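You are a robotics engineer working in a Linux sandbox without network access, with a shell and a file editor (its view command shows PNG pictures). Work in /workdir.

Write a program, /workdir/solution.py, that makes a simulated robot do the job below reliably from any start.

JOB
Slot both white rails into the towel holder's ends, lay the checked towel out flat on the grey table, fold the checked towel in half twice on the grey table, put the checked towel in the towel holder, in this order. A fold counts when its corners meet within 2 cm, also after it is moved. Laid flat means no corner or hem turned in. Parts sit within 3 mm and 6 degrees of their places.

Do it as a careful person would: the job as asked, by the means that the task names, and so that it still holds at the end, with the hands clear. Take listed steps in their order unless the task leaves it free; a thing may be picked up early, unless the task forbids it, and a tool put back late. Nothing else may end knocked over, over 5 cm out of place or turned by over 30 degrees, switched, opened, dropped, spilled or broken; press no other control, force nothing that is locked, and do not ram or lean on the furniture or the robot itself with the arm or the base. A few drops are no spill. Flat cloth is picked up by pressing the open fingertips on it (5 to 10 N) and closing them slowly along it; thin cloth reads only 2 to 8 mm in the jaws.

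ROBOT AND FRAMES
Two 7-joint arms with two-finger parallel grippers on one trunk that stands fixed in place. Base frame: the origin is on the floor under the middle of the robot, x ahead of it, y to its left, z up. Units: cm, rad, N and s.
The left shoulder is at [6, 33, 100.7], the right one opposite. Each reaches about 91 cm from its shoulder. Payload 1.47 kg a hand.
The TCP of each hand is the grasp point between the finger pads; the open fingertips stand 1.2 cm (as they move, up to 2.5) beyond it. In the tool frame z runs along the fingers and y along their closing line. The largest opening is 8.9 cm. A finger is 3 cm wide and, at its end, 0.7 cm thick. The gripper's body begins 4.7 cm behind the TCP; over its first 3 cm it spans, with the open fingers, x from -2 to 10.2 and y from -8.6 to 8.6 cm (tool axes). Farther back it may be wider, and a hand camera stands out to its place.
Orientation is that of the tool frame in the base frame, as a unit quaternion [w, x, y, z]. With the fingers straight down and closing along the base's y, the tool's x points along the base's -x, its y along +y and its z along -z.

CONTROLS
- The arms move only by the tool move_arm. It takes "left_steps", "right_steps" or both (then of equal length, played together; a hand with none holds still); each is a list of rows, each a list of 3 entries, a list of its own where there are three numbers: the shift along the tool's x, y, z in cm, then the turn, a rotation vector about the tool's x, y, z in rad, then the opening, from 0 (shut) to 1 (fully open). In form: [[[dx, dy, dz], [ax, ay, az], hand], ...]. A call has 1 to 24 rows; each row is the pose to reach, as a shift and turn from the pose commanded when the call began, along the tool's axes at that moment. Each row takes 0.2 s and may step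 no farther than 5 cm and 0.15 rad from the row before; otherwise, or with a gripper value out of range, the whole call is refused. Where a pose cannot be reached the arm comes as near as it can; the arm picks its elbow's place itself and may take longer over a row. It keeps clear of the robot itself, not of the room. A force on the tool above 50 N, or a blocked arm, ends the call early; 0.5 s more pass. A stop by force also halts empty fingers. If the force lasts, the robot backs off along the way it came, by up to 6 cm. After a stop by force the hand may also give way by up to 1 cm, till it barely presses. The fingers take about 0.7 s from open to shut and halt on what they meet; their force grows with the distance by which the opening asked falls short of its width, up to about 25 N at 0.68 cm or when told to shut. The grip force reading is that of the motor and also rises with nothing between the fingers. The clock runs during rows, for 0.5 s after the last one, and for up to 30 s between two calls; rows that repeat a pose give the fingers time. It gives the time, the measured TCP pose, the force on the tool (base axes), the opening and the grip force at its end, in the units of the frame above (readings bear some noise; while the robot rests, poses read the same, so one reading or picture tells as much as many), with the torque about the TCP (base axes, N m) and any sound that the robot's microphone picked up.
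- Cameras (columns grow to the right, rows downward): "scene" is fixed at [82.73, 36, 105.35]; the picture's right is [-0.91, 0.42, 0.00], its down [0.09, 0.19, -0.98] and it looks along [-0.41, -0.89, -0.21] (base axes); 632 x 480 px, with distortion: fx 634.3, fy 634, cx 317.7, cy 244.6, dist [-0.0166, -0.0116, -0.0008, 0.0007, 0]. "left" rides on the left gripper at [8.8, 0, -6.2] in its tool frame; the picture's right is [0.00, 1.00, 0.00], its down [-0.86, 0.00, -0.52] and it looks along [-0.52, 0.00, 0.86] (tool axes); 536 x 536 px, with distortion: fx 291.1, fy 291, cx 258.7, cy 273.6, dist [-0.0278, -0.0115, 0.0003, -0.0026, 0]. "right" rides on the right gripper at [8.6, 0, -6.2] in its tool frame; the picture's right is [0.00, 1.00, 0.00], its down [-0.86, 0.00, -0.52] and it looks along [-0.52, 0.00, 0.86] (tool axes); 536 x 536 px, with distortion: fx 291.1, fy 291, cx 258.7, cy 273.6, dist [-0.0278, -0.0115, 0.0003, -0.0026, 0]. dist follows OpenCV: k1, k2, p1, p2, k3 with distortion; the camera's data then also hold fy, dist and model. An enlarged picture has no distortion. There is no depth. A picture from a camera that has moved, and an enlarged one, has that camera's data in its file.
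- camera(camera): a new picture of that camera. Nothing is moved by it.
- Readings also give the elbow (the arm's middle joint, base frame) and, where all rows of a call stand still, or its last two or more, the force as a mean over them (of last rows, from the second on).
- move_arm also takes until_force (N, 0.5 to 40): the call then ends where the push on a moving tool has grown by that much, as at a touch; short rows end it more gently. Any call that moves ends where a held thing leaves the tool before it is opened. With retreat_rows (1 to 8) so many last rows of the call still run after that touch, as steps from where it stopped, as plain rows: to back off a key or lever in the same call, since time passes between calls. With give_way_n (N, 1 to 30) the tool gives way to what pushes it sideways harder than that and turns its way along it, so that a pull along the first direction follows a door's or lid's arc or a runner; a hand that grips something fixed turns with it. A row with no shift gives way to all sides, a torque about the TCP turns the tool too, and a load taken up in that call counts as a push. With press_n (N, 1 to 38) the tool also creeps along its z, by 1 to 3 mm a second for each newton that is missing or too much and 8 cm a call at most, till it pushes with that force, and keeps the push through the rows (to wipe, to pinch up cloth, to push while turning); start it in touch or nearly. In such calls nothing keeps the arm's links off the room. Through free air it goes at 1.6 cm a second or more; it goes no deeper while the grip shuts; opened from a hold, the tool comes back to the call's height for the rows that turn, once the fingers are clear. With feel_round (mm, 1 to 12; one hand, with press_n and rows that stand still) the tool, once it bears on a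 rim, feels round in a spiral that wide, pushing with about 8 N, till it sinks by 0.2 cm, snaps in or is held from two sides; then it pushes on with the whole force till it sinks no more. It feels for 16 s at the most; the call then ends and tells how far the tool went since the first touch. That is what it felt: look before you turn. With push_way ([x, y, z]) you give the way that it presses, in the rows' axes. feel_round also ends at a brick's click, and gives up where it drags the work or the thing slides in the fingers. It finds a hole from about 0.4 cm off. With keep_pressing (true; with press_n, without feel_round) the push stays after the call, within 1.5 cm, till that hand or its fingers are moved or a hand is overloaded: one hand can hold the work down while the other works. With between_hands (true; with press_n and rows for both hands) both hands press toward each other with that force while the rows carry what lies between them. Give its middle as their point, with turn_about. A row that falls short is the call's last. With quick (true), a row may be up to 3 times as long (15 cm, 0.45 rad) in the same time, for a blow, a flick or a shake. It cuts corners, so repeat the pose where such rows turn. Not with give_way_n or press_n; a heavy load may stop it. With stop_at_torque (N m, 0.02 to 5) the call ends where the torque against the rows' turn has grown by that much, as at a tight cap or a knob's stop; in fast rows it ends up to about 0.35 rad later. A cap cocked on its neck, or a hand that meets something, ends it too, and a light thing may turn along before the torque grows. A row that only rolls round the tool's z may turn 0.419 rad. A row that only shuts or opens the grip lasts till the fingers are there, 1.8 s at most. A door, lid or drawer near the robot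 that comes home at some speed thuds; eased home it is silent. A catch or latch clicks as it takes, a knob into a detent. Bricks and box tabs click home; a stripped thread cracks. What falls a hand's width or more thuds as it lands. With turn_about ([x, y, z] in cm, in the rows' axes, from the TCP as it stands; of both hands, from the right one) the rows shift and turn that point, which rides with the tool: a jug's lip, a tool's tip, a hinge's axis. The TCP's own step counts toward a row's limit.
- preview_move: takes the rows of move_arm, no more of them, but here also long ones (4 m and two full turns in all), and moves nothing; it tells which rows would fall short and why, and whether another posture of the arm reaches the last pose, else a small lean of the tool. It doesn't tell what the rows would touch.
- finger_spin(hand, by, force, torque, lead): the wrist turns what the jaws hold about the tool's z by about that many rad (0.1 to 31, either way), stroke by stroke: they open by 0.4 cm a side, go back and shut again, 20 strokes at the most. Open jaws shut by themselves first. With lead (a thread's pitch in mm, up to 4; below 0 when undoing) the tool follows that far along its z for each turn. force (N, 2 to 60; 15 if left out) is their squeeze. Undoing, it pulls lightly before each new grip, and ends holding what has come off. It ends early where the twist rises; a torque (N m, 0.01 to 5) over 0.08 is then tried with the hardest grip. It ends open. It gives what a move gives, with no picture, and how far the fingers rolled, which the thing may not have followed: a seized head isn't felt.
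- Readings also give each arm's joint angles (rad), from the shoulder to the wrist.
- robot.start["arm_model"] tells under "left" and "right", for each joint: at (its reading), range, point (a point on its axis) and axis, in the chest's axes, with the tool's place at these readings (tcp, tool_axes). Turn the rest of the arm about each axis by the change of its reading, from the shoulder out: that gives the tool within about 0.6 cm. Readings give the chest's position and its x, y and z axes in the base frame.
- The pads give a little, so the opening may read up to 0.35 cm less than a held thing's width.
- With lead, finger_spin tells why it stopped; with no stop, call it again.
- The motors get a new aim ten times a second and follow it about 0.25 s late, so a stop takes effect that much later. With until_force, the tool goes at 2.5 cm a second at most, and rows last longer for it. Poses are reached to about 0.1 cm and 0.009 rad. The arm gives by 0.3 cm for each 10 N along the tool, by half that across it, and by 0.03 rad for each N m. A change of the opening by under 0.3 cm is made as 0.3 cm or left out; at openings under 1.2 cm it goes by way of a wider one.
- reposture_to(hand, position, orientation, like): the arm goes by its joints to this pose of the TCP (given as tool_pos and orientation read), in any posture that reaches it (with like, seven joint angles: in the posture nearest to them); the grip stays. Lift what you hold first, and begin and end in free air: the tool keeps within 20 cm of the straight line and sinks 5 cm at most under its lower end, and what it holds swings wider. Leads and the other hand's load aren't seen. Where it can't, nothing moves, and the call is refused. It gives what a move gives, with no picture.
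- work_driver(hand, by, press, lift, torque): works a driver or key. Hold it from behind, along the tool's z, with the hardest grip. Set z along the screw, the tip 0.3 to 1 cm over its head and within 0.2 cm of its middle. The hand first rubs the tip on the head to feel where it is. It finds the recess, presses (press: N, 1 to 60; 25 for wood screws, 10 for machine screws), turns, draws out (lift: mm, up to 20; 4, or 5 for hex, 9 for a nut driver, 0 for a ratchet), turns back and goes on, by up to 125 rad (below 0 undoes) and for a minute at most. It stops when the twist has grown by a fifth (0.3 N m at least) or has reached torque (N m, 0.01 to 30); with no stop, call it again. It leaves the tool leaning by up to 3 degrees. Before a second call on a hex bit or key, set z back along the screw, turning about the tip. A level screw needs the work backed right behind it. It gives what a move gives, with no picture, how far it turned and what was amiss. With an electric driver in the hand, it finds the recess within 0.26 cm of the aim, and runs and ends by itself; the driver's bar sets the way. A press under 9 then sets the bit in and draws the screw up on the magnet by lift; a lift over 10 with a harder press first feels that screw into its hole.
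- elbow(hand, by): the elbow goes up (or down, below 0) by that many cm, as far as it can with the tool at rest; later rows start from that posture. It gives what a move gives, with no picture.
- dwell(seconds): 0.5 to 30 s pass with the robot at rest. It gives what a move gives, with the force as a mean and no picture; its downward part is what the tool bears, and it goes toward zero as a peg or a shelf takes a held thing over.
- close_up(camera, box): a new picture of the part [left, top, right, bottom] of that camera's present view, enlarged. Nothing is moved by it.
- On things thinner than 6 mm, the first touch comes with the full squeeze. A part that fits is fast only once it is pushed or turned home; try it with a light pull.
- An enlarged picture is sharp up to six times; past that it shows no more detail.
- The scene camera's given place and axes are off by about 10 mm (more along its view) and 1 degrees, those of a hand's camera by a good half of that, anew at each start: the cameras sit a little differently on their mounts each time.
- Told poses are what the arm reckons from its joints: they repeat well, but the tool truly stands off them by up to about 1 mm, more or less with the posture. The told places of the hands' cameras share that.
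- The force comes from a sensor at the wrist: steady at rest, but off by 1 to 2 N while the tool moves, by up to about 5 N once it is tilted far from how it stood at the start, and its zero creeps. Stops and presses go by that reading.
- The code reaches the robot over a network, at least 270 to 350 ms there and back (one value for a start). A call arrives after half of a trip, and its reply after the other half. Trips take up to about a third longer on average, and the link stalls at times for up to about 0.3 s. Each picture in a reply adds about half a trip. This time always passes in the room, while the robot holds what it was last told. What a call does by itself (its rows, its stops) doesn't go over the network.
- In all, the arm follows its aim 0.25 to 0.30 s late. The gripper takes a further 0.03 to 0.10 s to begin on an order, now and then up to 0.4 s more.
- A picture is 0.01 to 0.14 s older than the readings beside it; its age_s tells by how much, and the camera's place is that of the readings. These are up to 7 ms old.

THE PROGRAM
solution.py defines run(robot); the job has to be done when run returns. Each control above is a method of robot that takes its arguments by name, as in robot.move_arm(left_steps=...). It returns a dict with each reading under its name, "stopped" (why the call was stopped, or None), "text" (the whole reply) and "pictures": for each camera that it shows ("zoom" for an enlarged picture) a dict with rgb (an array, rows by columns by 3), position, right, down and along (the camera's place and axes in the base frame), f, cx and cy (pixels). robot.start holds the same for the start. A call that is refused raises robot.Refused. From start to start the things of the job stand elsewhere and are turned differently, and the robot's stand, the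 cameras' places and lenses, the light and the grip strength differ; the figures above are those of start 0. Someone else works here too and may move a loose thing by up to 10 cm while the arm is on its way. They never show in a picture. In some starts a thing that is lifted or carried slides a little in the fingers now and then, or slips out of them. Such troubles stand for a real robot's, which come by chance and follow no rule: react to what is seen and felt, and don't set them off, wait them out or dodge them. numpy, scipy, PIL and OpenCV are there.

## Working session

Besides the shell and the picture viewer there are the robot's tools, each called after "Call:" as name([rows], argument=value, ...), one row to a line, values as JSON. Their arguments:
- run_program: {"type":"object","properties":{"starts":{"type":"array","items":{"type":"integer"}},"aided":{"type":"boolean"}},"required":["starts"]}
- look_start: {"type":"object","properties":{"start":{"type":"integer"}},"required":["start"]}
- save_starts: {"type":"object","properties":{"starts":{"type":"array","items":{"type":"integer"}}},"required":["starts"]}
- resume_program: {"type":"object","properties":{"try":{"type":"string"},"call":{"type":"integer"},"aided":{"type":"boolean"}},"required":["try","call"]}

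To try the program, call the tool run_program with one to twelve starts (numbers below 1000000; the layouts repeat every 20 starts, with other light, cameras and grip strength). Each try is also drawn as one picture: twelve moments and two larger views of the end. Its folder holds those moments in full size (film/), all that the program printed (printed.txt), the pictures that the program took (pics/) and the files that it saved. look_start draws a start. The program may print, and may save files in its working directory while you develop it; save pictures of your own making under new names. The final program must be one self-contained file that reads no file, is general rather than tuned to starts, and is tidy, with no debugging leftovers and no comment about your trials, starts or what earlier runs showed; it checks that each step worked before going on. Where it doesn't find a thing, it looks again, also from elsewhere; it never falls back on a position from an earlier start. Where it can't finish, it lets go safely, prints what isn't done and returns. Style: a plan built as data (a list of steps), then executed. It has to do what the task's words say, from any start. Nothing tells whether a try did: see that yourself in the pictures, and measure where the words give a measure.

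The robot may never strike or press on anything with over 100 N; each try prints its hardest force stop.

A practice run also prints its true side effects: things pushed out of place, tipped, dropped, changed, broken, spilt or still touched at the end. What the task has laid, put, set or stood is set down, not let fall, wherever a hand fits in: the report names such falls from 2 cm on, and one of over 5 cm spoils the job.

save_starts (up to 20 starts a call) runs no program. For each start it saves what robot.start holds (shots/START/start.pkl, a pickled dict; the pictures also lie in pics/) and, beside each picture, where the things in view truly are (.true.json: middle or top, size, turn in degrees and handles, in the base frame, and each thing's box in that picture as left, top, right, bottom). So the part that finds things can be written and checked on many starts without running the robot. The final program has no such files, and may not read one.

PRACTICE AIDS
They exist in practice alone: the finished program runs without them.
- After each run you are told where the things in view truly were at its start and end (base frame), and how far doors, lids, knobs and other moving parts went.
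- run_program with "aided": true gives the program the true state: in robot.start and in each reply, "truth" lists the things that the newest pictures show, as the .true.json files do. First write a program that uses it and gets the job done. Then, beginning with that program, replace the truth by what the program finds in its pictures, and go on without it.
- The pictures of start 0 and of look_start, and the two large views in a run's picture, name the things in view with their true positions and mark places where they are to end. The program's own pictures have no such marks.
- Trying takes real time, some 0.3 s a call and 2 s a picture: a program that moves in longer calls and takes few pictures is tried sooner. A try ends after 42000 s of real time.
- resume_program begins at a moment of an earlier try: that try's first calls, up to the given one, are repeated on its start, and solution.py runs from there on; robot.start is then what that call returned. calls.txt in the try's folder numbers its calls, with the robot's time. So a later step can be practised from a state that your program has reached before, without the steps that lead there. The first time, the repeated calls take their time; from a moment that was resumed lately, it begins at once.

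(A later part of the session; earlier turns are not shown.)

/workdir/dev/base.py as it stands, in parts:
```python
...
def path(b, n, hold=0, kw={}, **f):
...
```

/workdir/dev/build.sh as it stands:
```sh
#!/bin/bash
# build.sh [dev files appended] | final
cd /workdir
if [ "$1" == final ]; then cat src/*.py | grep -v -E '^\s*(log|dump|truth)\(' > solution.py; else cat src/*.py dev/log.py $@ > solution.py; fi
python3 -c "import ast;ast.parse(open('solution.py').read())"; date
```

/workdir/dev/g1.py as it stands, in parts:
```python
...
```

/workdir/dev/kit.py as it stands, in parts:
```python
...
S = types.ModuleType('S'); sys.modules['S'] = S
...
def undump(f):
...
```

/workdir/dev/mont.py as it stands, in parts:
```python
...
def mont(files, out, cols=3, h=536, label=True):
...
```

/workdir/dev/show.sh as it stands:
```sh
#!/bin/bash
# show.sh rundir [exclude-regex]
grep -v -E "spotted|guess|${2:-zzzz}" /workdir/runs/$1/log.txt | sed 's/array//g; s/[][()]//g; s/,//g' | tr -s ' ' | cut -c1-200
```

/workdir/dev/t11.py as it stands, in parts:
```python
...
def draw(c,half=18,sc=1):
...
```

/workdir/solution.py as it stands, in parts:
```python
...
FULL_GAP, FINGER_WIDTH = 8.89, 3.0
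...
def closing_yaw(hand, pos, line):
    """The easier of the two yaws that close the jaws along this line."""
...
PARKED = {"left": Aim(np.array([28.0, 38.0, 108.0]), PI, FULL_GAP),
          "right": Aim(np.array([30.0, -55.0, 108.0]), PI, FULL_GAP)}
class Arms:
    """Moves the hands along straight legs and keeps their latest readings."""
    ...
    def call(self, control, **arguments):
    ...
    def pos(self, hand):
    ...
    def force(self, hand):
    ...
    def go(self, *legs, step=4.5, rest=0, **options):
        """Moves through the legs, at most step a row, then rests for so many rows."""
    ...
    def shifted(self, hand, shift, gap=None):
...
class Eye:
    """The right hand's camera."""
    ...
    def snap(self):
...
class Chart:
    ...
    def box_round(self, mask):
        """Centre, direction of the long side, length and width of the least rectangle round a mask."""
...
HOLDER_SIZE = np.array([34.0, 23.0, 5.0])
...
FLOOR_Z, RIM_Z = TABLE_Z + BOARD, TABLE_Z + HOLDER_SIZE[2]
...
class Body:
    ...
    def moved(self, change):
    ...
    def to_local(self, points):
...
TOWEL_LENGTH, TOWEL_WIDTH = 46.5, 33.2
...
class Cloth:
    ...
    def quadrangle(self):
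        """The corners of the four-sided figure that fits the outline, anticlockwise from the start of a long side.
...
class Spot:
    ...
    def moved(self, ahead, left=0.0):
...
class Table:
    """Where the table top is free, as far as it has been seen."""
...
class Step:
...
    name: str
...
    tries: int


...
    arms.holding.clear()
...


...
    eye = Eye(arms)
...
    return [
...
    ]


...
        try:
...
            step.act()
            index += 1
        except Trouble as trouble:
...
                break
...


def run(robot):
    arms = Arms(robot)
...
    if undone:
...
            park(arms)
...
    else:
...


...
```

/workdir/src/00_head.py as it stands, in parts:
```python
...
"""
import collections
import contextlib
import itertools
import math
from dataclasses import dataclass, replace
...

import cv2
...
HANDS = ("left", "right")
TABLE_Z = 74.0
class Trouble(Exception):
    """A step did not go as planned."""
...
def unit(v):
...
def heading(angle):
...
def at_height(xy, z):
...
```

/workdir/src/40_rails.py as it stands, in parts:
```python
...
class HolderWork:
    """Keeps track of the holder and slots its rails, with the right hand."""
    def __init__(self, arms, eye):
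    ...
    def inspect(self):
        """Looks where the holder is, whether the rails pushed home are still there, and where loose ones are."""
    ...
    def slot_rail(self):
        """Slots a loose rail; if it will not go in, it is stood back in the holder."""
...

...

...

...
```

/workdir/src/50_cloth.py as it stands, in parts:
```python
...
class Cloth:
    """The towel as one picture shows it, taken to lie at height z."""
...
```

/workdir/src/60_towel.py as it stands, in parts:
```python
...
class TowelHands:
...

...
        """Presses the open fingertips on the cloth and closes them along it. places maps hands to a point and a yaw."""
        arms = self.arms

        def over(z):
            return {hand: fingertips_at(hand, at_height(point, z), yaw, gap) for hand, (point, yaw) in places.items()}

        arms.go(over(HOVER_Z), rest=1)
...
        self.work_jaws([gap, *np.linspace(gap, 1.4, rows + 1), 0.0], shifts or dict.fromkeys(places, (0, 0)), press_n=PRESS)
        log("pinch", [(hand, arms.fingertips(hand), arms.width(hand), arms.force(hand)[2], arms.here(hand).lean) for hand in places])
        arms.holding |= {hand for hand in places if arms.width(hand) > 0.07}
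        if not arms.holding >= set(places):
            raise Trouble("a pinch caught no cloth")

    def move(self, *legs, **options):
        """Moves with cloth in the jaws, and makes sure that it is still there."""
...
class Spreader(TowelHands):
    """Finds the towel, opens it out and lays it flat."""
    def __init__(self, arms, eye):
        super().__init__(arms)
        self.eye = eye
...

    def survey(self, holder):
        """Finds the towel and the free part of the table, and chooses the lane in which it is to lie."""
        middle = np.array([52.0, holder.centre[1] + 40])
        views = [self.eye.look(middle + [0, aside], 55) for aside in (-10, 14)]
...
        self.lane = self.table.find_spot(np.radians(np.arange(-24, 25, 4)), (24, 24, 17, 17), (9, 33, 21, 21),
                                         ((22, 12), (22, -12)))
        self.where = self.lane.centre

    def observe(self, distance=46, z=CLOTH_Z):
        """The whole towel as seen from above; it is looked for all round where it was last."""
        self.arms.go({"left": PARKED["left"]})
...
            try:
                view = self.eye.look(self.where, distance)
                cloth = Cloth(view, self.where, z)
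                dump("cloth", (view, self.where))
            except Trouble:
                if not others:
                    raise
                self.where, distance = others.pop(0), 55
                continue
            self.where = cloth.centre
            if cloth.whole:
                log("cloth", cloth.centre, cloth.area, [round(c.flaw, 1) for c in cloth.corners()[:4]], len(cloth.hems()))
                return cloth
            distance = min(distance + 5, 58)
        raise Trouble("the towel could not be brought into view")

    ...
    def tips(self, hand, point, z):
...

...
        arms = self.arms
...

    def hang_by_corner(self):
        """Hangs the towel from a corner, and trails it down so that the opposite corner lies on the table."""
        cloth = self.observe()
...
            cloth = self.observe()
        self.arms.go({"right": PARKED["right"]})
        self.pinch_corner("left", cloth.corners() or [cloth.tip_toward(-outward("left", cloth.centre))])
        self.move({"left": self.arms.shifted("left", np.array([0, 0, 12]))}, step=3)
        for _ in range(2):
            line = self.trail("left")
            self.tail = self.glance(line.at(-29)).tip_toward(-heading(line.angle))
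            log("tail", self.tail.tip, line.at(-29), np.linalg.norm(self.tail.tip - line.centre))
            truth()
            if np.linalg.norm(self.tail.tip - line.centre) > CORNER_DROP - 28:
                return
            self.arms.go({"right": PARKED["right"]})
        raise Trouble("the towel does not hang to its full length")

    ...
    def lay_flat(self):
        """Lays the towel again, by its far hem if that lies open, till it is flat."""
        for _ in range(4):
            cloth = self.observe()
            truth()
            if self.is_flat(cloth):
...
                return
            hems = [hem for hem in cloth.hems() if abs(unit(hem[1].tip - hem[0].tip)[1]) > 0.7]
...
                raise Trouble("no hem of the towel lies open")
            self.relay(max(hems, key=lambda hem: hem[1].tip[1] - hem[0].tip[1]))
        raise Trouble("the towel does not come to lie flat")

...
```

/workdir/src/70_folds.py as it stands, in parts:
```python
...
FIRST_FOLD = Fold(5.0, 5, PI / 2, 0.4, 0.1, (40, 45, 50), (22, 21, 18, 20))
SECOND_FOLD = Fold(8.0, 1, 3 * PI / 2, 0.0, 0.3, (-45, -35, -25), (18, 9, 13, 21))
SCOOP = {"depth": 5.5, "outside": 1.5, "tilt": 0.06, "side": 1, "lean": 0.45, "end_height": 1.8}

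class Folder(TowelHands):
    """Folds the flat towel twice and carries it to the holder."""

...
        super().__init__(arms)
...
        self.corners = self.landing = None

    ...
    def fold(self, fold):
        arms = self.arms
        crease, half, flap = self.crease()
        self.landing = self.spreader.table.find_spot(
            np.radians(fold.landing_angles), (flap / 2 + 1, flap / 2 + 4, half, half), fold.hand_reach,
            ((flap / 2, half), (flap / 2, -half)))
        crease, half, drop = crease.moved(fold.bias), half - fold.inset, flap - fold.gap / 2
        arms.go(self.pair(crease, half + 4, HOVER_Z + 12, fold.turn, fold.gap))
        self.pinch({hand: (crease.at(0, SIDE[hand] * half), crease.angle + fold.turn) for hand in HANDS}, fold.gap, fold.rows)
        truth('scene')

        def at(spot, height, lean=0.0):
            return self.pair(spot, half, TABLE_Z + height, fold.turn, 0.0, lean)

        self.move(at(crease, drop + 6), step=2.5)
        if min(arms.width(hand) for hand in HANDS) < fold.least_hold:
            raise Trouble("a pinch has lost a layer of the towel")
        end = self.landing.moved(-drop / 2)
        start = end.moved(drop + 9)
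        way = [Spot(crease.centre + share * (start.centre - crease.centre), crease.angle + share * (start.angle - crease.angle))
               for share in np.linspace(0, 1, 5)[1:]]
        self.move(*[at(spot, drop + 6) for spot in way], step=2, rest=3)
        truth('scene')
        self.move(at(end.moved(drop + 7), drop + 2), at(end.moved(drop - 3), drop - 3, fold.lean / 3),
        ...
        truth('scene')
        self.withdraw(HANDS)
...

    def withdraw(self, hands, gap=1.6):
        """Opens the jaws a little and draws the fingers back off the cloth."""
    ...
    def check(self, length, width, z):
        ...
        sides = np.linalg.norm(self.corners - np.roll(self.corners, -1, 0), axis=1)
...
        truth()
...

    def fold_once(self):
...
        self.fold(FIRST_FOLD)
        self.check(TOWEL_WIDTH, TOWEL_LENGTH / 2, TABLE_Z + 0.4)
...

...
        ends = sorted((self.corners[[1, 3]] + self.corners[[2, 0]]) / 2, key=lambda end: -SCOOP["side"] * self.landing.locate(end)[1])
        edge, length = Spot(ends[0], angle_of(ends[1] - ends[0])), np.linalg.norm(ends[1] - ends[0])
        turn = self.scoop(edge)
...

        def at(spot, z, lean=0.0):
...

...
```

View /workdir/tmp/m.png

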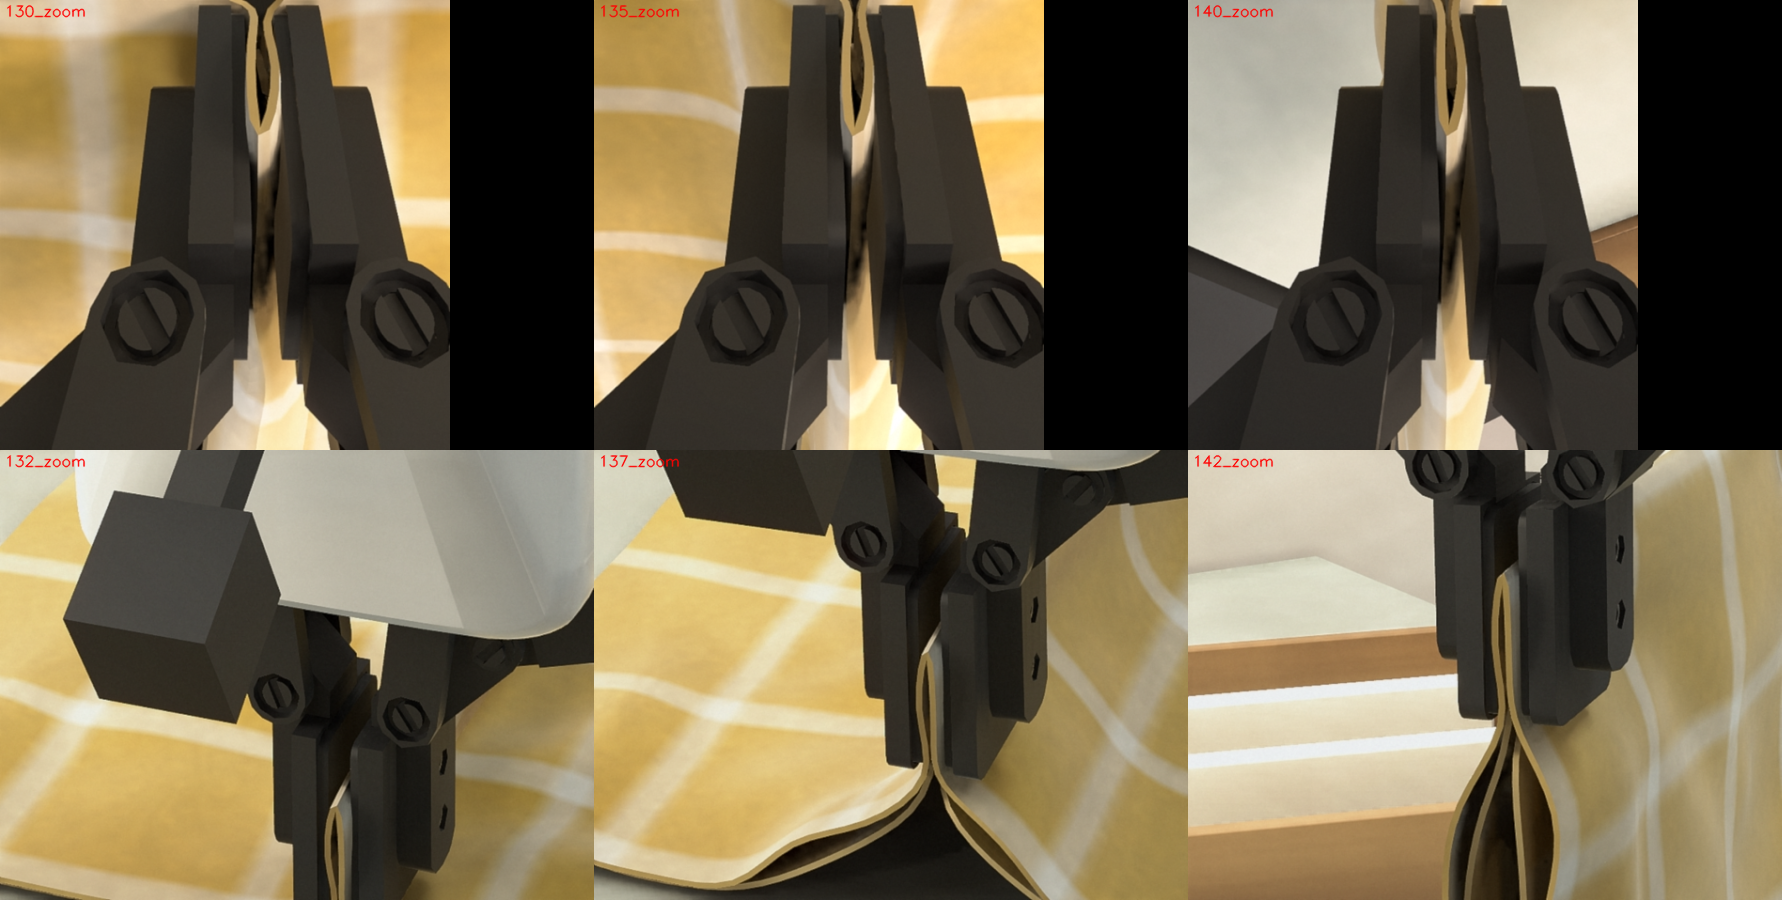

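```bash
cd /workdir
python3 - <<'E'
import re
p='src/00_head.py'; s=open(p).read()
s=s.replace("import contextlib\n","import collections\nimport contextlib\n").replace("from dataclasses import dataclass, replace\n","from dataclasses import dataclass, replace\nfrom functools import partial\nfrom typing import Callable\n")
open(p,'w').write(s)

p='src/40_rails.py'; s=open(p).read()
s=s.rstrip('\n')+'''

    def fill(self, count):
        """Slots another rail, unless so many are in already."""
        if len(self.filled) < count:
            self.slot_rail()
            self.inspect()
        self.require(count)

    def require(self, count):
        if len(self.filled) < count:
            raise Trouble("a rail is not seen in its slot")

    def confirm(self):
        """Looks afresh where the holder is and that both rails are in."""
        self.inspect()
        self.require(2)


'''
open(p,'w').write(s)

p='src/60_towel.py'; s=open(p).read()
s=s.replace('''    def pinch(self, places, gap, rows=6, shifts=None):
        """Presses the open fingertips on the cloth and closes them along it. places maps hands to a point and a yaw."""''','''    def pinch(self, places, gap, rows=6, shifts=None, **descent):
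        """Presses the open fingertips on the cloth and closes them along it. places maps hands to a point and a yaw."""''')
s=s.replace("arms.go(over(TABLE_Z + 0.4), step=1.2)","arms.go(over(TABLE_Z + 0.4), step=1.2, **descent)")
s=s.replace('''        self.table = self.lane = self.where = self.tail = None
''','''        self.holder = self.table = self.lane = self.where = self.tail = self.flat_corners = None
''')
s=s.replace('''        self.table = Table(views, middle, holder)
''','''        self.holder, self.table = holder, Table(views, middle, holder)
''')
s=s.replace('''        others = [self.lane.at(-10, 25), self.lane.at(-10, -25), self.lane.at(20), self.lane.at(-20)]
        for _ in range(7):''','''        others = [self.lane.centre, self.holder.centre[:2], self.lane.at(-10, 25), self.lane.at(20), self.lane.at(-20)]
        for _ in range(8):''')
s=s.replace('''    def hang_by_corner(self):
        """Hangs the towel from a corner, and trails it down so that the opposite corner lies on the table."""
        cloth = self.observe()
''','''    def fetch(self, cloth):
        """Brings a towel that has fallen in or by the holder back to the lane."""
        arms = self.arms
        points, depth = cloth.chart.points[cloth.mask], ndimage.distance_transform_edt(cloth.mask)[cloth.mask]
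        to_rim = abs((abs(self.holder.to_local(at_height(points, TABLE_Z))[:, :2]) - HOLDER_SIZE[:2] / 2).max(1))
        point = points[np.argmax(np.minimum(depth * cloth.chart.cell, 4) + np.minimum(to_rim, 8))]
        self.pinch({"right": (point, closing_yaw("right", point, heading(self.holder.angle)))}, 6.0, until_force=5)
        self.move({"right": arms.shifted("right", np.array([0, 0, 45]))}, self.tips("right", self.lane.at(12, -5), TABLE_Z + 45), step=3)
        self.put_down()

    def hang_by_corner(self):
        """Hangs the towel from a corner, and trails it down so that the opposite corner lies on the table."""
        cloth = self.observe()
        if (abs(self.holder.to_local(at_height(cloth.centre, TABLE_Z))[:2]) < HOLDER_SIZE[:2] / 2 + 6).all():
            self.fetch(cloth)
            cloth = self.observe()
''')
s=s.replace('''                return cloth.quadrangle()[0]
            hems = [hem for hem in cloth.hems() if abs(unit(hem[1].tip - hem[0].tip)[1]) > 0.7]
            if not hems:''','''                self.flat_corners = cloth.quadrangle()[0]
                return
            hems = [hem for hem in cloth.hems() if abs(unit(hem[1].tip - hem[0].tip)[1]) > 0.7]
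            if not hems or cloth.area < 0.56 * TOWEL_LENGTH * TOWEL_WIDTH:''')
open(p,'w').write(s)

p='src/70_folds.py'; s=open(p).read()
s=s.replace('"lean": 0.0, "end_height": 2.5}','"lean": 0.45, "end_height": 1.8}')
s=s.replace('''        log("folded", sides, stray, self.corners)
        truth()

    def fold_once(self):
        self.fold(FIRST_FOLD)''','''        box = cloth.chart.box_round(cloth.mask)
        log("folded", sides, stray, box[2:], self.corners)
        truth()
        if stray > 3 or box[2] > length + 3 or box[3] > width + 3:
            raise Trouble("the towel's corners do not meet")

    def fold_once(self):
        self.corners = self.spreader.flat_corners
        self.fold(FIRST_FOLD)''')
s=s.replace('''    def __init__(self, arms, spreader):
        super().__init__(arms)
        self.spreader = spreader
''','''    def __init__(self, arms, spreader, work):
        super().__init__(arms)
        self.spreader, self.work = spreader, work
''')
s=s.replace('''    def stow(self, holder):
        arms = self.arms
''','''    def stow(self):
        arms, holder = self.arms, self.work.holder
''')
s=s.replace('''        truth('scene')
        self.move(at(end.moved(drop + 7), RIM_Z''','''        truth('scene')
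        dump("carry", (self.spreader.eye.snap(), holder))
        self.move(at(end.moved(drop + 7), RIM_Z''')
s=s.replace('''        truth('scene')
        self.withdraw(["right"], 2.5)
''','''        truth('scene')
        log("stow force", arms.force("right"))
        self.withdraw(["right"], 2.5)
        self.spreader.where = holder.centre[:2]
        self.check(TOWEL_LENGTH / 2, TOWEL_WIDTH / 2, FLOOR_Z + 0.8)
''')
open(p,'w').write(s)
E
cat > src/90_plan.py <<'E'
# ---------------------------------------------------------------- the plan

@dataclass
class Step:
    """act raises Trouble unless it has worked. The hands are then freed, and the plan goes back to the step named."""
    name: str
    act: Callable
    free_hands: Callable
    back_to: str
    tries: int


def park(arms):
    """Opens both hands, lifts them and takes them away from the work."""
    arms.holding.clear()
    for hand in HANDS:
        arms.go({hand: arms.shifted(hand, 0, FULL_GAP)},
                {hand: arms.shifted(hand, np.array([0, 0, max(0.0, PARKED[hand].pos[2] - arms.pos(hand)[2])]))})
    arms.go(PARKED)


def make_plan(arms):
    eye = Eye(arms)
    work, spreader = HolderWork(arms, eye), Spreader(arms, eye)
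    folder = Folder(arms, spreader, work)
    clear, put_down = partial(park, arms), spreader.put_down
    log(keep(arms, eye, work, spreader, folder))
    return [
        Step("take the hands aside", partial(arms.go, PARKED), clear, "take the hands aside", 2),
        Step("calibrate the camera", work.calibrate, clear, "calibrate the camera", 3),
        Step("find the rails", work.inspect, clear, "find the rails", 4),
        Step("slot the first rail", partial(work.fill, 1), clear, "find the rails", 6),
        Step("slot the second rail", partial(work.fill, 2), clear, "find the rails", 6),
        Step("find room on the table", lambda: spreader.survey(work.holder), clear, "find room on the table", 3),
        Step("hang the towel by a corner", spreader.hang_by_corner, put_down, "hang the towel by a corner", 8),
        Step("stretch its diagonal", spreader.stretch_diagonal, put_down, "hang the towel by a corner", 6),
        Step("lay it down by a hem", spreader.lay_roughly, put_down, "hang the towel by a corner", 6),
        Step("lay the towel flat", spreader.lay_flat, put_down, "hang the towel by a corner", 8),
        Step("fold it in half", folder.fold_once, put_down, "lay the towel flat", 4),
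        Step("fold it in half again", folder.fold_again, put_down, "lay the towel flat", 4),
        Step("look at the holder again", work.confirm, clear, "find the rails", 3),
        Step("put the towel in the holder", folder.stow, put_down, "hang the towel by a corner", 3),
        Step("take the hands clear", clear, clear, "take the hands clear", 2),
    ]


def execute(plan):
    """Works through the plan; gives the steps that are left undone."""
    names, failures, index = [step.name for step in plan], collections.Counter(), 0
    while index < len(plan):
        step = plan[index]
        try:
            log(begin(step))
            step.act()
            index += 1
        except Trouble as trouble:
            print(f"Could not {step.name}: {trouble}.")
            log("TROUBLE", repr(trouble))
            with contextlib.suppress(Trouble):
                step.free_hands()
            failures[step.name] += 1
            if failures[step.name] == step.tries:
                break
            index = names.index(step.back_to)
    return plan[index:]


def run(robot):
    arms = Arms(robot)
    undone = execute(make_plan(arms))
    if undone:
        with contextlib.suppress(Trouble):
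            park(arms)
        print("Not done: " + "; ".join(step.name for step in undone) + ".")
    else:
        print("The rails are slotted, and the folded towel is in the holder.")
E
cat > dev/log.py <<'E'


import pickle
LOG = open('log.txt', 'w')
np.set_printoptions(precision=2, suppress=True, linewidth=250, legacy='1.25')
def _r(a): return round(a, 2) if isinstance(a, float) else [_r(b) for b in a] if isinstance(a, (list, tuple)) else a
def log(*a):
    if a and a[0] is not None: print(*map(_r, a), file=LOG, flush=True)
_N = [0]
_KINDS = (View, Body, Spot, Table, Chart, Corner)
def _plain(o):
    if isinstance(o, (list, tuple)): return [_plain(b) for b in o]
    if isinstance(o, _KINDS): return dict({k: _plain(v) for k, v in o.__dict__.items()}, _class=type(o).__name__)
    return o
def _unplain(o):
    if isinstance(o, list): return [_unplain(b) for b in o]
    if isinstance(o, dict) and '_class' in o:
        x = object.__new__(globals()[o['_class']]); x.__dict__.update({k: _unplain(v) for k, v in o.items() if k != '_class'}); return x
    return o
def dump(name, o):
    _N[0] += 1; pickle.dump(_plain(o), open(f'dump_{_N[0]:02d}_{name}.pkl', 'wb'))
_ARMS = []
_STATE = ['mount', 'holder', 'held', 'filled', 'table', 'lane', 'where', 'tail', 'flat_corners', 'corners', 'landing']
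def keep(*things): _ARMS[:] = things
def begin(step):
    t = _ARMS[0].readings['t']
    log('STEP', step.name, t)
    pickle.dump([{k: _plain(v) for k, v in x.__dict__.items() if k in _STATE} for x in _ARMS[1:]], open(f'state_{t:06.1f}.pkl', 'wb'))
def restore(state):
    for x, d in zip(_ARMS[1:], state): x.__dict__.update({k: _unplain(v) for k, v in d.items()})
def truth(cam='right'):
    r = _ARMS[0].call('camera', camera=cam) if cam == 'scene' else _ARMS[0].readings
    t = [t for t in r.get('truth', []) if t['name'] == 'checked towel']
    if t:
        C = np.array(t[0]['own_corners'])
        log('   TRUTH', (C - [*C.mean(0)[:2], 74]).round(1).tolist(), C.mean(0)[:2], t[0]['lies_open'], t[0]['top_z'], 'pairs', np.array([np.linalg.norm(C[i] - C[j]) for i, j in ((0, 3), (1, 2), (0, 1), (3, 2), (0, 2), (1, 3))]).round(1))
        return C
E
cat > dev/short.py <<'E'
_make_plan = make_plan
def make_plan(arms):
    return [replace(s, tries=min(s.tries, 2 if 'rail' not in s.name else 4)) for s in _make_plan(arms)]
E
bash dev/build.sh dev/short.py; python3 -m pyflakes solution.py 2>&1 | head
```

```text
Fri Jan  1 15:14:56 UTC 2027
python3.13: No module named pyflakes
```

Call:
run_program(starts=[102,108,107,112], aided=true)

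```text
start 102: the program ran to its end; ended at 400 s after 148 calls; force stops 0; side effects: none; picture: runs/037_start102/film.png
truly, at the start (base frame, cm): towel holder middle [44.3, -49.7, 76.5], turned 161.0 degrees; white rail middle [47.8, -50.9, 76.9], turned -109.0 degrees; white rail middle [40.9, -48.6, 76.9], turned -109.0 degrees; checked towel middle [51.0, -15.2, 76.3], its own corners [[41.2, -16.8, 74.1], [47.9, -24.6, 74.9], [64.2, -6.7, 74.1], [45.2, -18.6, 78.7]], 18% lying open; grey table top [63.5, -28.0, 74.0], turned 90.0 degrees; towel holder top [44.3, -49.7, 74.8], turned 161.0 degrees; laundry tub middle [73.4, 18.6, 78.2], turned -100.0 degrees
truly, at the end (base frame, cm): towel holder middle [44.4, -49.7, 76.5], turned 161.0 degrees; white rail middle [49.3, -35.0, 76.9], turned -18.0 degrees; white rail middle [39.4, -64.5, 76.9], turned -19.0 degrees; checked towel middle [55.3, 4.1, 75.8], its own corners [[58.9, -3.4, 74.2], [62.7, 10.3, 74.7], [40.3, 0.6, 76.1], [54.1, 4.1, 74.2]], 21% lying open; grey table top [63.5, -28.0, 74.0], turned 90.0 degrees; towel holder top [44.4, -49.7, 74.8], turned 161.0 degrees
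Could not lay it down by a hem: a pinch caught no cloth.
Could not hang the towel by a corner: the towel does not hang to its full length.
Could not hang the towel by a corner: the towel does not hang to its full length.
Not done: hang the towel by a corner; stretch its diagonal; lay it down by a hem; lay the towel flat; fold it in half; fold it in half again; look at the holder again; put the towel in the holder; take the hands clear.

start 108: the program ran to its end; ended at 502 s after 179 calls; force stops 0; side effects: none; picture: runs/037_start108/film.png
truly, at the start (base frame, cm): towel holder middle [55.4, -29.6, 76.5], turned -128.0 degrees; white rail middle [57.6, -26.7, 76.9], turned -38.0 degrees; white rail middle [53.2, -32.5, 76.9], turned -38.0 degrees; checked towel middle [61.0, -0.2, 76.3], its own corners [[51.2, -1.8, 74.1], [57.9, -9.6, 74.9], [74.2, 8.3, 74.1], [55.2, -3.6, 78.7]], 18% lying open; grey table top [73.5, -13.0, 74.0], turned 90.0 degrees; towel holder top [55.4, -29.6, 74.8], turned -128.0 degrees
truly, at the end (base frame, cm): towel holder middle [55.4, -29.6, 76.5], turned -128.0 degrees; white rail middle [43.1, -20.1, 76.9], turned 52.0 degrees; white rail middle [67.7, -39.1, 76.9], turned 53.0 degrees; checked towel middle [67.4, 19.7, 76.3], its own corners [[65.3, 9.5, 75.0], [66.0, 25.3, 74.2], [56.0, 12.6, 74.1], [79.0, 22.7, 76.4]], 21% lying open; grey table top [73.5, -13.0, 74.0], turned 90.0 degrees; towel holder top [55.4, -29.6, 74.8], turned -128.0 degrees
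Could not hang the towel by a corner: the towel does not hang to its full length.
Could not stretch its diagonal: stopped in row 13 (right hand): the held thing left the tool; the commanded pose is now the measured one.
Could not lay the towel flat: no hem of the towel lies open.
Could not hang the towel by a corner: the towel does not hang to its full length.
Not done: hang the towel by a corner; stretch its diagonal; lay it down by a hem; lay the towel flat; fold it in half; fold it in half again; look at the holder again; put the towel in the holder; take the hands clear.

start 107: the program ran to its end; ended at 443 s after 155 calls; force stops 0; side effects: none; picture: runs/037_start107/film.png
truly, at the start (base frame, cm): towel holder middle [59.2, -48.1, 76.5], turned -143.0 degrees; white rail middle [62.1, -45.9, 76.9], turned -53.0 degrees; white rail middle [56.3, -50.2, 76.9], turned -53.0 degrees; checked towel middle [61.0, -10.1, 76.3], its own corners [[51.2, -11.8, 74.1], [57.9, -19.6, 74.9], [74.2, -1.7, 74.1], [55.2, -13.6, 78.7]], 18% lying open; grey table top [73.5, -23.0, 74.0], turned 90.0 degrees; towel holder top [59.2, -48.1, 74.8], turned -143.0 degrees
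truly, at the end (base frame, cm): towel holder middle [59.3, -48.1, 76.5], turned -143.0 degrees; white rail middle [49.9, -35.8, 76.9], turned 37.0 degrees; white rail middle [68.6, -60.5, 76.9], turned 37.0 degrees; checked towel middle [52.9, -8.4, 74.6], its own corners [[52.6, 3.8, 77.0], [50.6, -20.3, 74.3], [71.1, -25.8, 74.1], [65.6, 4.1, 74.1]], 59% lying open; grey table top [73.5, -23.0, 74.0], turned 90.0 degrees; towel holder top [59.3, -48.1, 74.8], turned -143.0 degrees
Could not lay the towel flat: no hem of the towel lies open.
Could not lay the towel flat: no hem of the towel lies open.
Not done: lay the towel flat; fold it in half; fold it in half again; look at the holder again; put the towel in the holder; take the hands clear.

start 112: the program ran to its end; ended at 295 s after 117 calls; force stops 0; side effects: none; picture: runs/037_start112/film.png
truly, at the start (base frame, cm): towel holder middle [48.4, -33.4, 76.5], turned 101.0 degrees; white rail middle [49.1, -36.9, 76.9], turned -169.0 degrees; white rail middle [47.8, -29.8, 76.9], turned -169.0 degrees; checked towel middle [56.0, -0.1, 76.3], its own corners [[46.2, -1.8, 74.1], [52.9, -9.6, 74.9], [69.2, 8.3, 74.1], [50.2, -3.6, 78.7]], 18% lying open; grey table top [68.5, -13.0, 74.0], turned 90.0 degrees; towel holder top [48.4, -33.4, 74.8], turned 101.0 degrees
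truly, at the end (base frame, cm): towel holder middle [48.4, -33.4, 76.5], turned 101.0 degrees; white rail middle [33.2, -36.3, 76.9], turned 101.0 degrees; white rail middle [63.7, -30.5, 76.9], turned 100.0 degrees; checked towel middle [53.0, 15.4, 75.4], its own corners [[39.1, 11.2, 74.1], [59.4, 19.3, 74.2], [48.9, -0.7, 74.1], [50.5, 14.7, 74.1]], 28% lying open; grey table top [68.5, -13.0, 74.0], turned 90.0 degrees; towel holder top [48.4, -33.4, 74.8], turned 101.0 degrees
Could not hang the towel by a corner: the towel does not hang to its full length.
Could not hang the towel by a corner: the towel does not hang to its full length.
Not done: hang the towel by a corner; stretch its diagonal; lay it down by a hem; lay the towel flat; fold it in half; fold it in half again; look at the holder again; put the towel in the holder; take the hands clear.
```

```bash
cd /workdir; for s in 102 112; do echo == $s; bash dev/show.sh 037_start$s "  moved|  end|^near|^held|^in |^home" | sed -n '/find room/,$p'; done
```

```text
== 102
STEP find room on the table 120.6
spot 55. -10.69 -12.0 4.5 2.0
STEP hang the towel by a corner 128.9
cloth 52.48 -15.37 292.92 0.8 1.7 1.8 1.9 0
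pinch 'left' 61.84 -9.08 74.13 0.24 6.5 0.01 -0. 
tail 45.1 -18.36 43.69 -14.09 31.66
 TRUTH -9.9 -19.6 0.1 1.7 0.6 0.1 6.0 8.6 26.8 2.2 10.4 1.0 54.8 1. 0.26 103.5 pairs 32.4 28.2 23.3 26.1 42. 9.9
STEP stretch its diagonal 165.4
pinch 'right' 46.66 -15.93 74.1 0.24 7.8 0. 0.
diagonal 51.81 -0.6 -3.4 0. 0.2 3. -0.1
STEP lay it down by a hem 199.9
 TRUTH -11.5 -13.0 2.7 0.4 -11.4 0.1 -2.1 22.0 9.7 13.3 2.3 0.2 47.62 -3.45 0.37 86.4 pairs 29.2 34.7 12.3 26.7 36.8 18.8
next corner 61.06 -1. 0.36 60.89 -2.23
pinch 'right' 58.45 -0.33 74.08 0.0 6.4 0.01 -0. 
TROUBLE Trouble'a pinch caught no cloth'
STEP hang the towel by a corner 230.5
cloth 47.6 -6.11 475.4 1.2 2.0 2.3 2.5 0
pinch 'left' 59.43 -0.16 74.28 0.59 6.7 0.01 -0.01
tail 46.5 -12.42 43.69 -14.09 25.96
 TRUTH -7.5 -13.2 0.1 -3.1 4.0 0.1 8.6 7.9 28.2 2.0 1.3 7.1 53.7 0.4 0.19 103.7 pairs 18.7 30.7 17.8 23.1 38.7 9.1
tail 46.47 -12.4 43.69 -14.09 25.96
 TRUTH -7.2 -13.7 0.1 -2.5 3.4 0.1 8.9 7.6 28.1 0.7 2.8 6.8 53.28 0.83 0.2 103.6 pairs 19.5 30.5 17.7 23.3 38.7 7.4
TROUBLE Trouble'the towel does not hang to its full length'
STEP hang the towel by a corner 313.4
cloth 48.91 3.37 366.4 2.5 2.6 2.6 2.9 0
pinch 'left' 38.96 6.71 74.75 0.84 9.3 0. 0.
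tail 58.41 -2. 43.69 -14.09 11.04
 TRUTH -1.0 -8.0 0.3 -0.2 5.8 0.4 1.6 0.5 27.2 -0.2 1.6 12.9 62.05 4.65 0.13 104.5 pairs 15.9 27.4 13.7 14.5 28.3 13.2
tail 57.21 -1.68 43.69 -14.09 11.18
 TRUTH -2.4 -8.0 0.3 1.0 5.9 0.9 2.0 0.5 27.6 -0.6 1.7 12.8 61.8 4.43 0.13 104.3 pairs 15.9 27.3 14.3 15.1 28.9 12.7
TROUBLE Trouble'the towel does not hang to its full length'
== 112
STEP find room on the table 123.9
spot 57. 2.61 0.0 4.5 2.0
STEP hang the towel by a corner 131.3
cloth 57.71 -0.14 288.94 0.7 1.6 1.9 2.1 0
pinch 'left' 68.67 4.89 74.11 0.23 7.1 0.01 0. 
tail 45.26 4.84 46.64 -3.06 23.09
 TRUTH -4.9 -4.8 0.1 -6.1 -11.0 1.6 6.4 8.0 26.3 4.5 7.8 0.1 54.48 14.65 0.18 103.6 pairs 15.7 33.6 6.6 26.3 31.2 21.7
tail 43.67 2.43 46.64 -3.06 25.97
 TRUTH -10.0 -11.0 0.9 -5.9 -6.1 0.4 7.4 9.6 26.2 8.5 7.6 0.6 53.25 13.05 0.2 103.5 pairs 26.3 32.9 6.5 25.7 37. 19.8
TROUBLE Trouble'the towel does not hang to its full length'
STEP hang the towel by a corner 204.9
cloth 49.06 15.13 413.58 0.3 1.5 1.8 3.0 0
pinch 'left' 44.72 5.09 74.28 0.72 6.7 0.01 -0. 
tail 49.27 0.32 46.64 -3.06 24.81
 TRUTH 3.3 9.4 26.3 6.6 0.1 0.6 -5.8 -12.2 0.1 -4.2 2.7 0.1 54.45 12.6 0.22 103.3 pairs 28.1 17.5 27.5 15. 35.2 11.2
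tail 49.5 -0.74 46.64 -3.06 25.67
 TRUTH 2.9 9.0 26.3 7.1 2.9 0.1 -5.8 -13.6 0.1 -4.2 1.9 0.1 54.8 12.95 0.23 103.2 pairs 28.1 20.9 27.2 15.6 35.7 11.3
TROUBLE Trouble'the towel does not hang to its full length'
```

```bash
cd /workdir; for s in 107 108; do echo == $s; bash dev/show.sh 037_start$s "  moved|  end|^near|^held|^in |^home" | sed -n '/find room/,$p'; done
```

```text
== 107
STEP find room on the table 140.8
spot 61. -8.14 -4.0 2.5 1.0
STEP hang the towel by a corner 150.8
cloth 62.48 -10.2 289.14 0.8 1.6 1.9 2.2 0
pinch 'left' 71.77 -4.14 74.43 0.24 6.8 0.07 -0.2 
tail 54.4 -15.06 50.27 -13.08 28.94
 TRUTH -5.6 -16.5 3.8 -3.6 -8.2 1.0 5.6 12.1 26.5 3.6 12.5 0.1 57.6 0.57 0.24 103.5 pairs 30.6 33.9 9. 26.5 38.2 21.9
STEP stretch its diagonal 187.6
pinch 'right' 55.99 -12.64 74.09 0.31 5.8 0.01 -0. 
diagonal 46.78 -0.2 -3.5 -0.1 -0.2 3.9 -0.7
STEP lay it down by a hem 218.5
 TRUTH -11.2 -13.6 0.1 3.4 -12.9 0.1 -4.3 22.1 9.6 12.0 4.4 0.2 51.07 -5.1 0.31 86.5 pairs 29.4 37.1 14.6 25.8 37.6 19.3
next corner 63.06 -0.77 0.33 65.48 -1.45
pinch 'right' 60.37 0.81 74.07 0.27 6.1 0.01 0. 
hem 25.94
STEP lay the towel flat 257.0
cloth 57.62 -7.87 1113.46 0.3 0.4 0.8 1
 TRUTH 14.1 -16.1 0.7 10.0 13.1 0.2 -13.1 15.7 1.1 -11.1 -12.6 0.3 60.77 -7.88 0.7 77.5 pairs 25.4 23.3 29.5 28.4 41.8 33.3
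flat? 31.36 33.12 36.29 32.64 2.33 0.72 74.14 8.47
 42.8 9.4 
 38.69 -23.47
 74.97 -24.15
pinch 'left' 44.57 3.76 74.28 0.85 8.3 0.01 -0. 'right' 41.52 -18.56 74.25 0.44 6.3 0. -0.01
cloth 55.65 -6.39 655.6 0.4 1.1 1.7 2.3 0
 TRUTH 13.3 -9.0 0.7 0.7 9.0 0.3 -5.6 14.4 1.6 -8.4 -14.5 0.1 57.5 -6.33 0.41 78.6 pairs 22.4 8.4 22. 29.1 30.1 25.2
flat? 32.02 30.59 24.02 18.23 2.32 0.42 47.24 8.63
 41.05 -22.78
 70.68 -15.13
 65.46 8.32
TROUBLE Trouble'no hem of the towel lies open'
STEP hang the towel by a corner 312.4
cloth 55.6 -6.39 656.85 0.4 1.1 1.7 2.4 0
pinch 'left' 69.02 -13.95 74.55 0.37 7.9 0.23 -0.14
tail 51.87 -12.22 50.27 -13.08 27.46
 TRUTH 6.7 10.4 29.6 4.3 10.7 2.0 -8.1 -13.3 0.1 -2.9 -7.9 1.7 59.4 1.18 0.23 103.6 pairs 34.7 27.1 27.7 7.7 40.6 19.9
STEP stretch its diagonal 350.7
pinch 'right' 52.67 -9.4 74.25 0.24 7.3 0.01 0. 
diagonal 48.8 0.8 -3. -0.4 -0.5 3.3 -0.2
STEP lay it down by a hem 381.8
 TRUTH -0.8 20.6 12.5 8.7 5.4 1.3 -8.1 -19.3 0.1 0.3 -6.7 0.1 50.53 -3.6 0.31 86.5 pairs 30. 29.9 21.1 15.1 42.4 14.8
next corner 59.29 1.93 0.68 65.55 -0.44
pinch 'right' 56.51 3.29 74.05 0.24 8.3 0. 0.
hem 23.91
STEP lay the towel flat 424.0
cloth 55.45 -10.47 920.06 0.3 1.0 1.4 2.1 1
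 TRUTH -7.4 13.3 3.0 -9.4 -10.8 0.3 11.1 -16.2 0.1 5.6 13.6 0.1 59.98 -9.55 0.59 78.9 pairs 13.3 21.2 24.3 30.4 35. 28.6
flat? 31.8 29.45 34.05 26.59 1.69 0.6 72.19 0.78
 40.93 6.58
 38.05 -22.73
 71.97 -25.81
TROUBLE Trouble'no hem of the towel lies open'
== 108
STEP find room on the table 121.0
spot 66. 4.29 -24.0 3.35 1.41
STEP hang the towel by a corner 130.7
cloth 62.47 -0.31 290.02 0.7 1.7 1.8 2.2 0
pinch 'left' 73.46 4.74 74.25 0.48 7.5 0.08 0.01
tail 54.85 11.01 54.23 3.32 24.33
 TRUTH -8.1 -4.2 0.1 -6.9 -7.1 0.1 8.3 7.0 26.7 6.8 4.2 0.1 70.22 14.17 0.16 104.0 pairs 17.1 33.7 3.1 26.8 33.2 17.8
tail 58.53 6.75 54.23 3.32 23.5
 TRUTH -7.5 -5.2 0.1 -7.9 -7.4 2.0 8.1 8.0 27.0 7.2 4.6 0.3 70.68 13.35 0.16 104.3 pairs 17.7 33.4 3. 26.9 33.7 19.4
TROUBLE Trouble'the towel does not hang to its full length'
STEP hang the towel by a corner 209.8
cloth 64.21 18.19 331.75 1.2 1.2 1.6 2.2 0
pinch 'left' 58.51 12.02 74.32 0.36 7.0 0.01 -0. 
tail 59.42 0.53 54.23 3.32 27.27
 TRUTH 1.5 4.0 9.5 9.4 2.6 24.4 -2.7 3.2 0.1 -8.3 -9.6 0.1 68.78 12.55 0.24 104.2 pairs 19.2 27.2 16.9 14. 10.3 32.4
STEP stretch its diagonal 254.2
pinch 'right' 62.14 1.57 74.15 0.12 6.6 0.01 0.01
TROUBLE Slipped'stopped in row 13 right hand: the held thing left the tool; the commanded pose is now the measured one'
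STEP hang the towel by a corner 285.5
cloth 68.46 17.09 451.9 0.3 1.3 1.5 2.1 0
pinch 'left' 71.53 5.91 74.17 0.24 6.9 0. -0.01
tail 53.41 5.89 54.23 3.32 28.13
 TRUTH 1.2 -7.2 0.7 -17.2 -2.8 0.3 9.5 3.3 1.9 6.5 6.8 26.7 69.05 14.35 0.24 104.2 pairs 29.9 27.5 19. 25.2 13.4 36.8
STEP stretch its diagonal 325.4
pinch 'right' 55.2 8.22 74.12 0.43 7.3 0.01 0.01
diagonal 45.29 -1.8 -3.3 0.3 1.1 3.3 -0.1
STEP lay it down by a hem 360.8
 TRUTH 2.0 -14.1 0.1 -13.6 -11.2 1.1 11.1 2.8 0.3 0.6 22.6 9.6 60.12 7.12 0.36 86.5 pairs 37.9 28.4 15.9 24.3 19.2 37.6
next corner 70.97 10.18 0.26 72.19 8.37
pinch 'right' 69.33 12.76 74.35 0.43 7.1 0.27 0.07
hem 25.41
STEP lay the towel flat 401.0
cloth 62.38 7.66 860.93 0.3 0.6 0.9 1.0 0
 TRUTH 15.2 13.8 0.1 -0.6 -14.0 0.1 -11.1 -13.0 0.1 -3.6 13.2 1.0 66.98 4.5 0.55 78.1 pairs 18.8 10.5 32. 27.3 37.5 27.4
flat? 34.41 28.68 31.7 24.86 2.09 0.56 59.19 26.01
 40.68 -3. 
 68.57 -9.67
 82.91 18.6 
TROUBLE Trouble'no hem of the towel lies open'
STEP hang the towel by a corner 416.8
cloth 62.32 7.68 862.65 0.3 0.6 0.8 1.0 0
pinch 'left' 43.95 0.85 74.22 0.43 8.2 0.01 -0. 
tail 66.69 9.51 54.23 3.32 15.72
 TRUTH -5.1 -9.4 1.2 -2.4 6.6 0.1 1.9 -1.2 21.8 5.7 4.1 0.8 71.33 19.02 0.15 104.3 pairs 17.3 23.5 16.3 22. 23.3 8.5
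tail 65.71 9.49 54.23 3.32 16.37
 TRUTH -5.6 -8.2 1.1 -5.1 6.4 0.1 2.8 -1.4 21.7 8.0 3.0 0.1 70.93 17.65 0.15 104.3 pairs 17.6 24.3 14.6 22.6 23.3 13.5
TROUBLE Trouble'the towel does not hang to its full length'
```

```bash
cd /workdir; cat > dev/t12.py <<'E'
from t11 import *
import sys
ims=[]
for r in sys.argv[1:]:
    r,_,sel=r.partition(':')
    fs=sorted(glob.glob(f'/workdir/runs/{r}/dump_*_cloth.pkl'))
    if sel: fs=[fs[int(k)] for k in sel.split(',')]
    for f in fs:
        v,near=undump(f)
        try: im=draw(S.Cloth(v,near),27)[::-1,::-1].copy()
        except Exception as e: print(f,e); continue
        cv2.putText(im,r[4:]+' '+os.path.basename(f)[5:7],(4,16),0,.55,(0,0,255),1); ims.append(im)
mont(ims,'/workdir/tmp/m.png',6,320)
E
cd dev; python3 t12.py 037_start112 037_start102 037_start107
```

```text
(no output)
```

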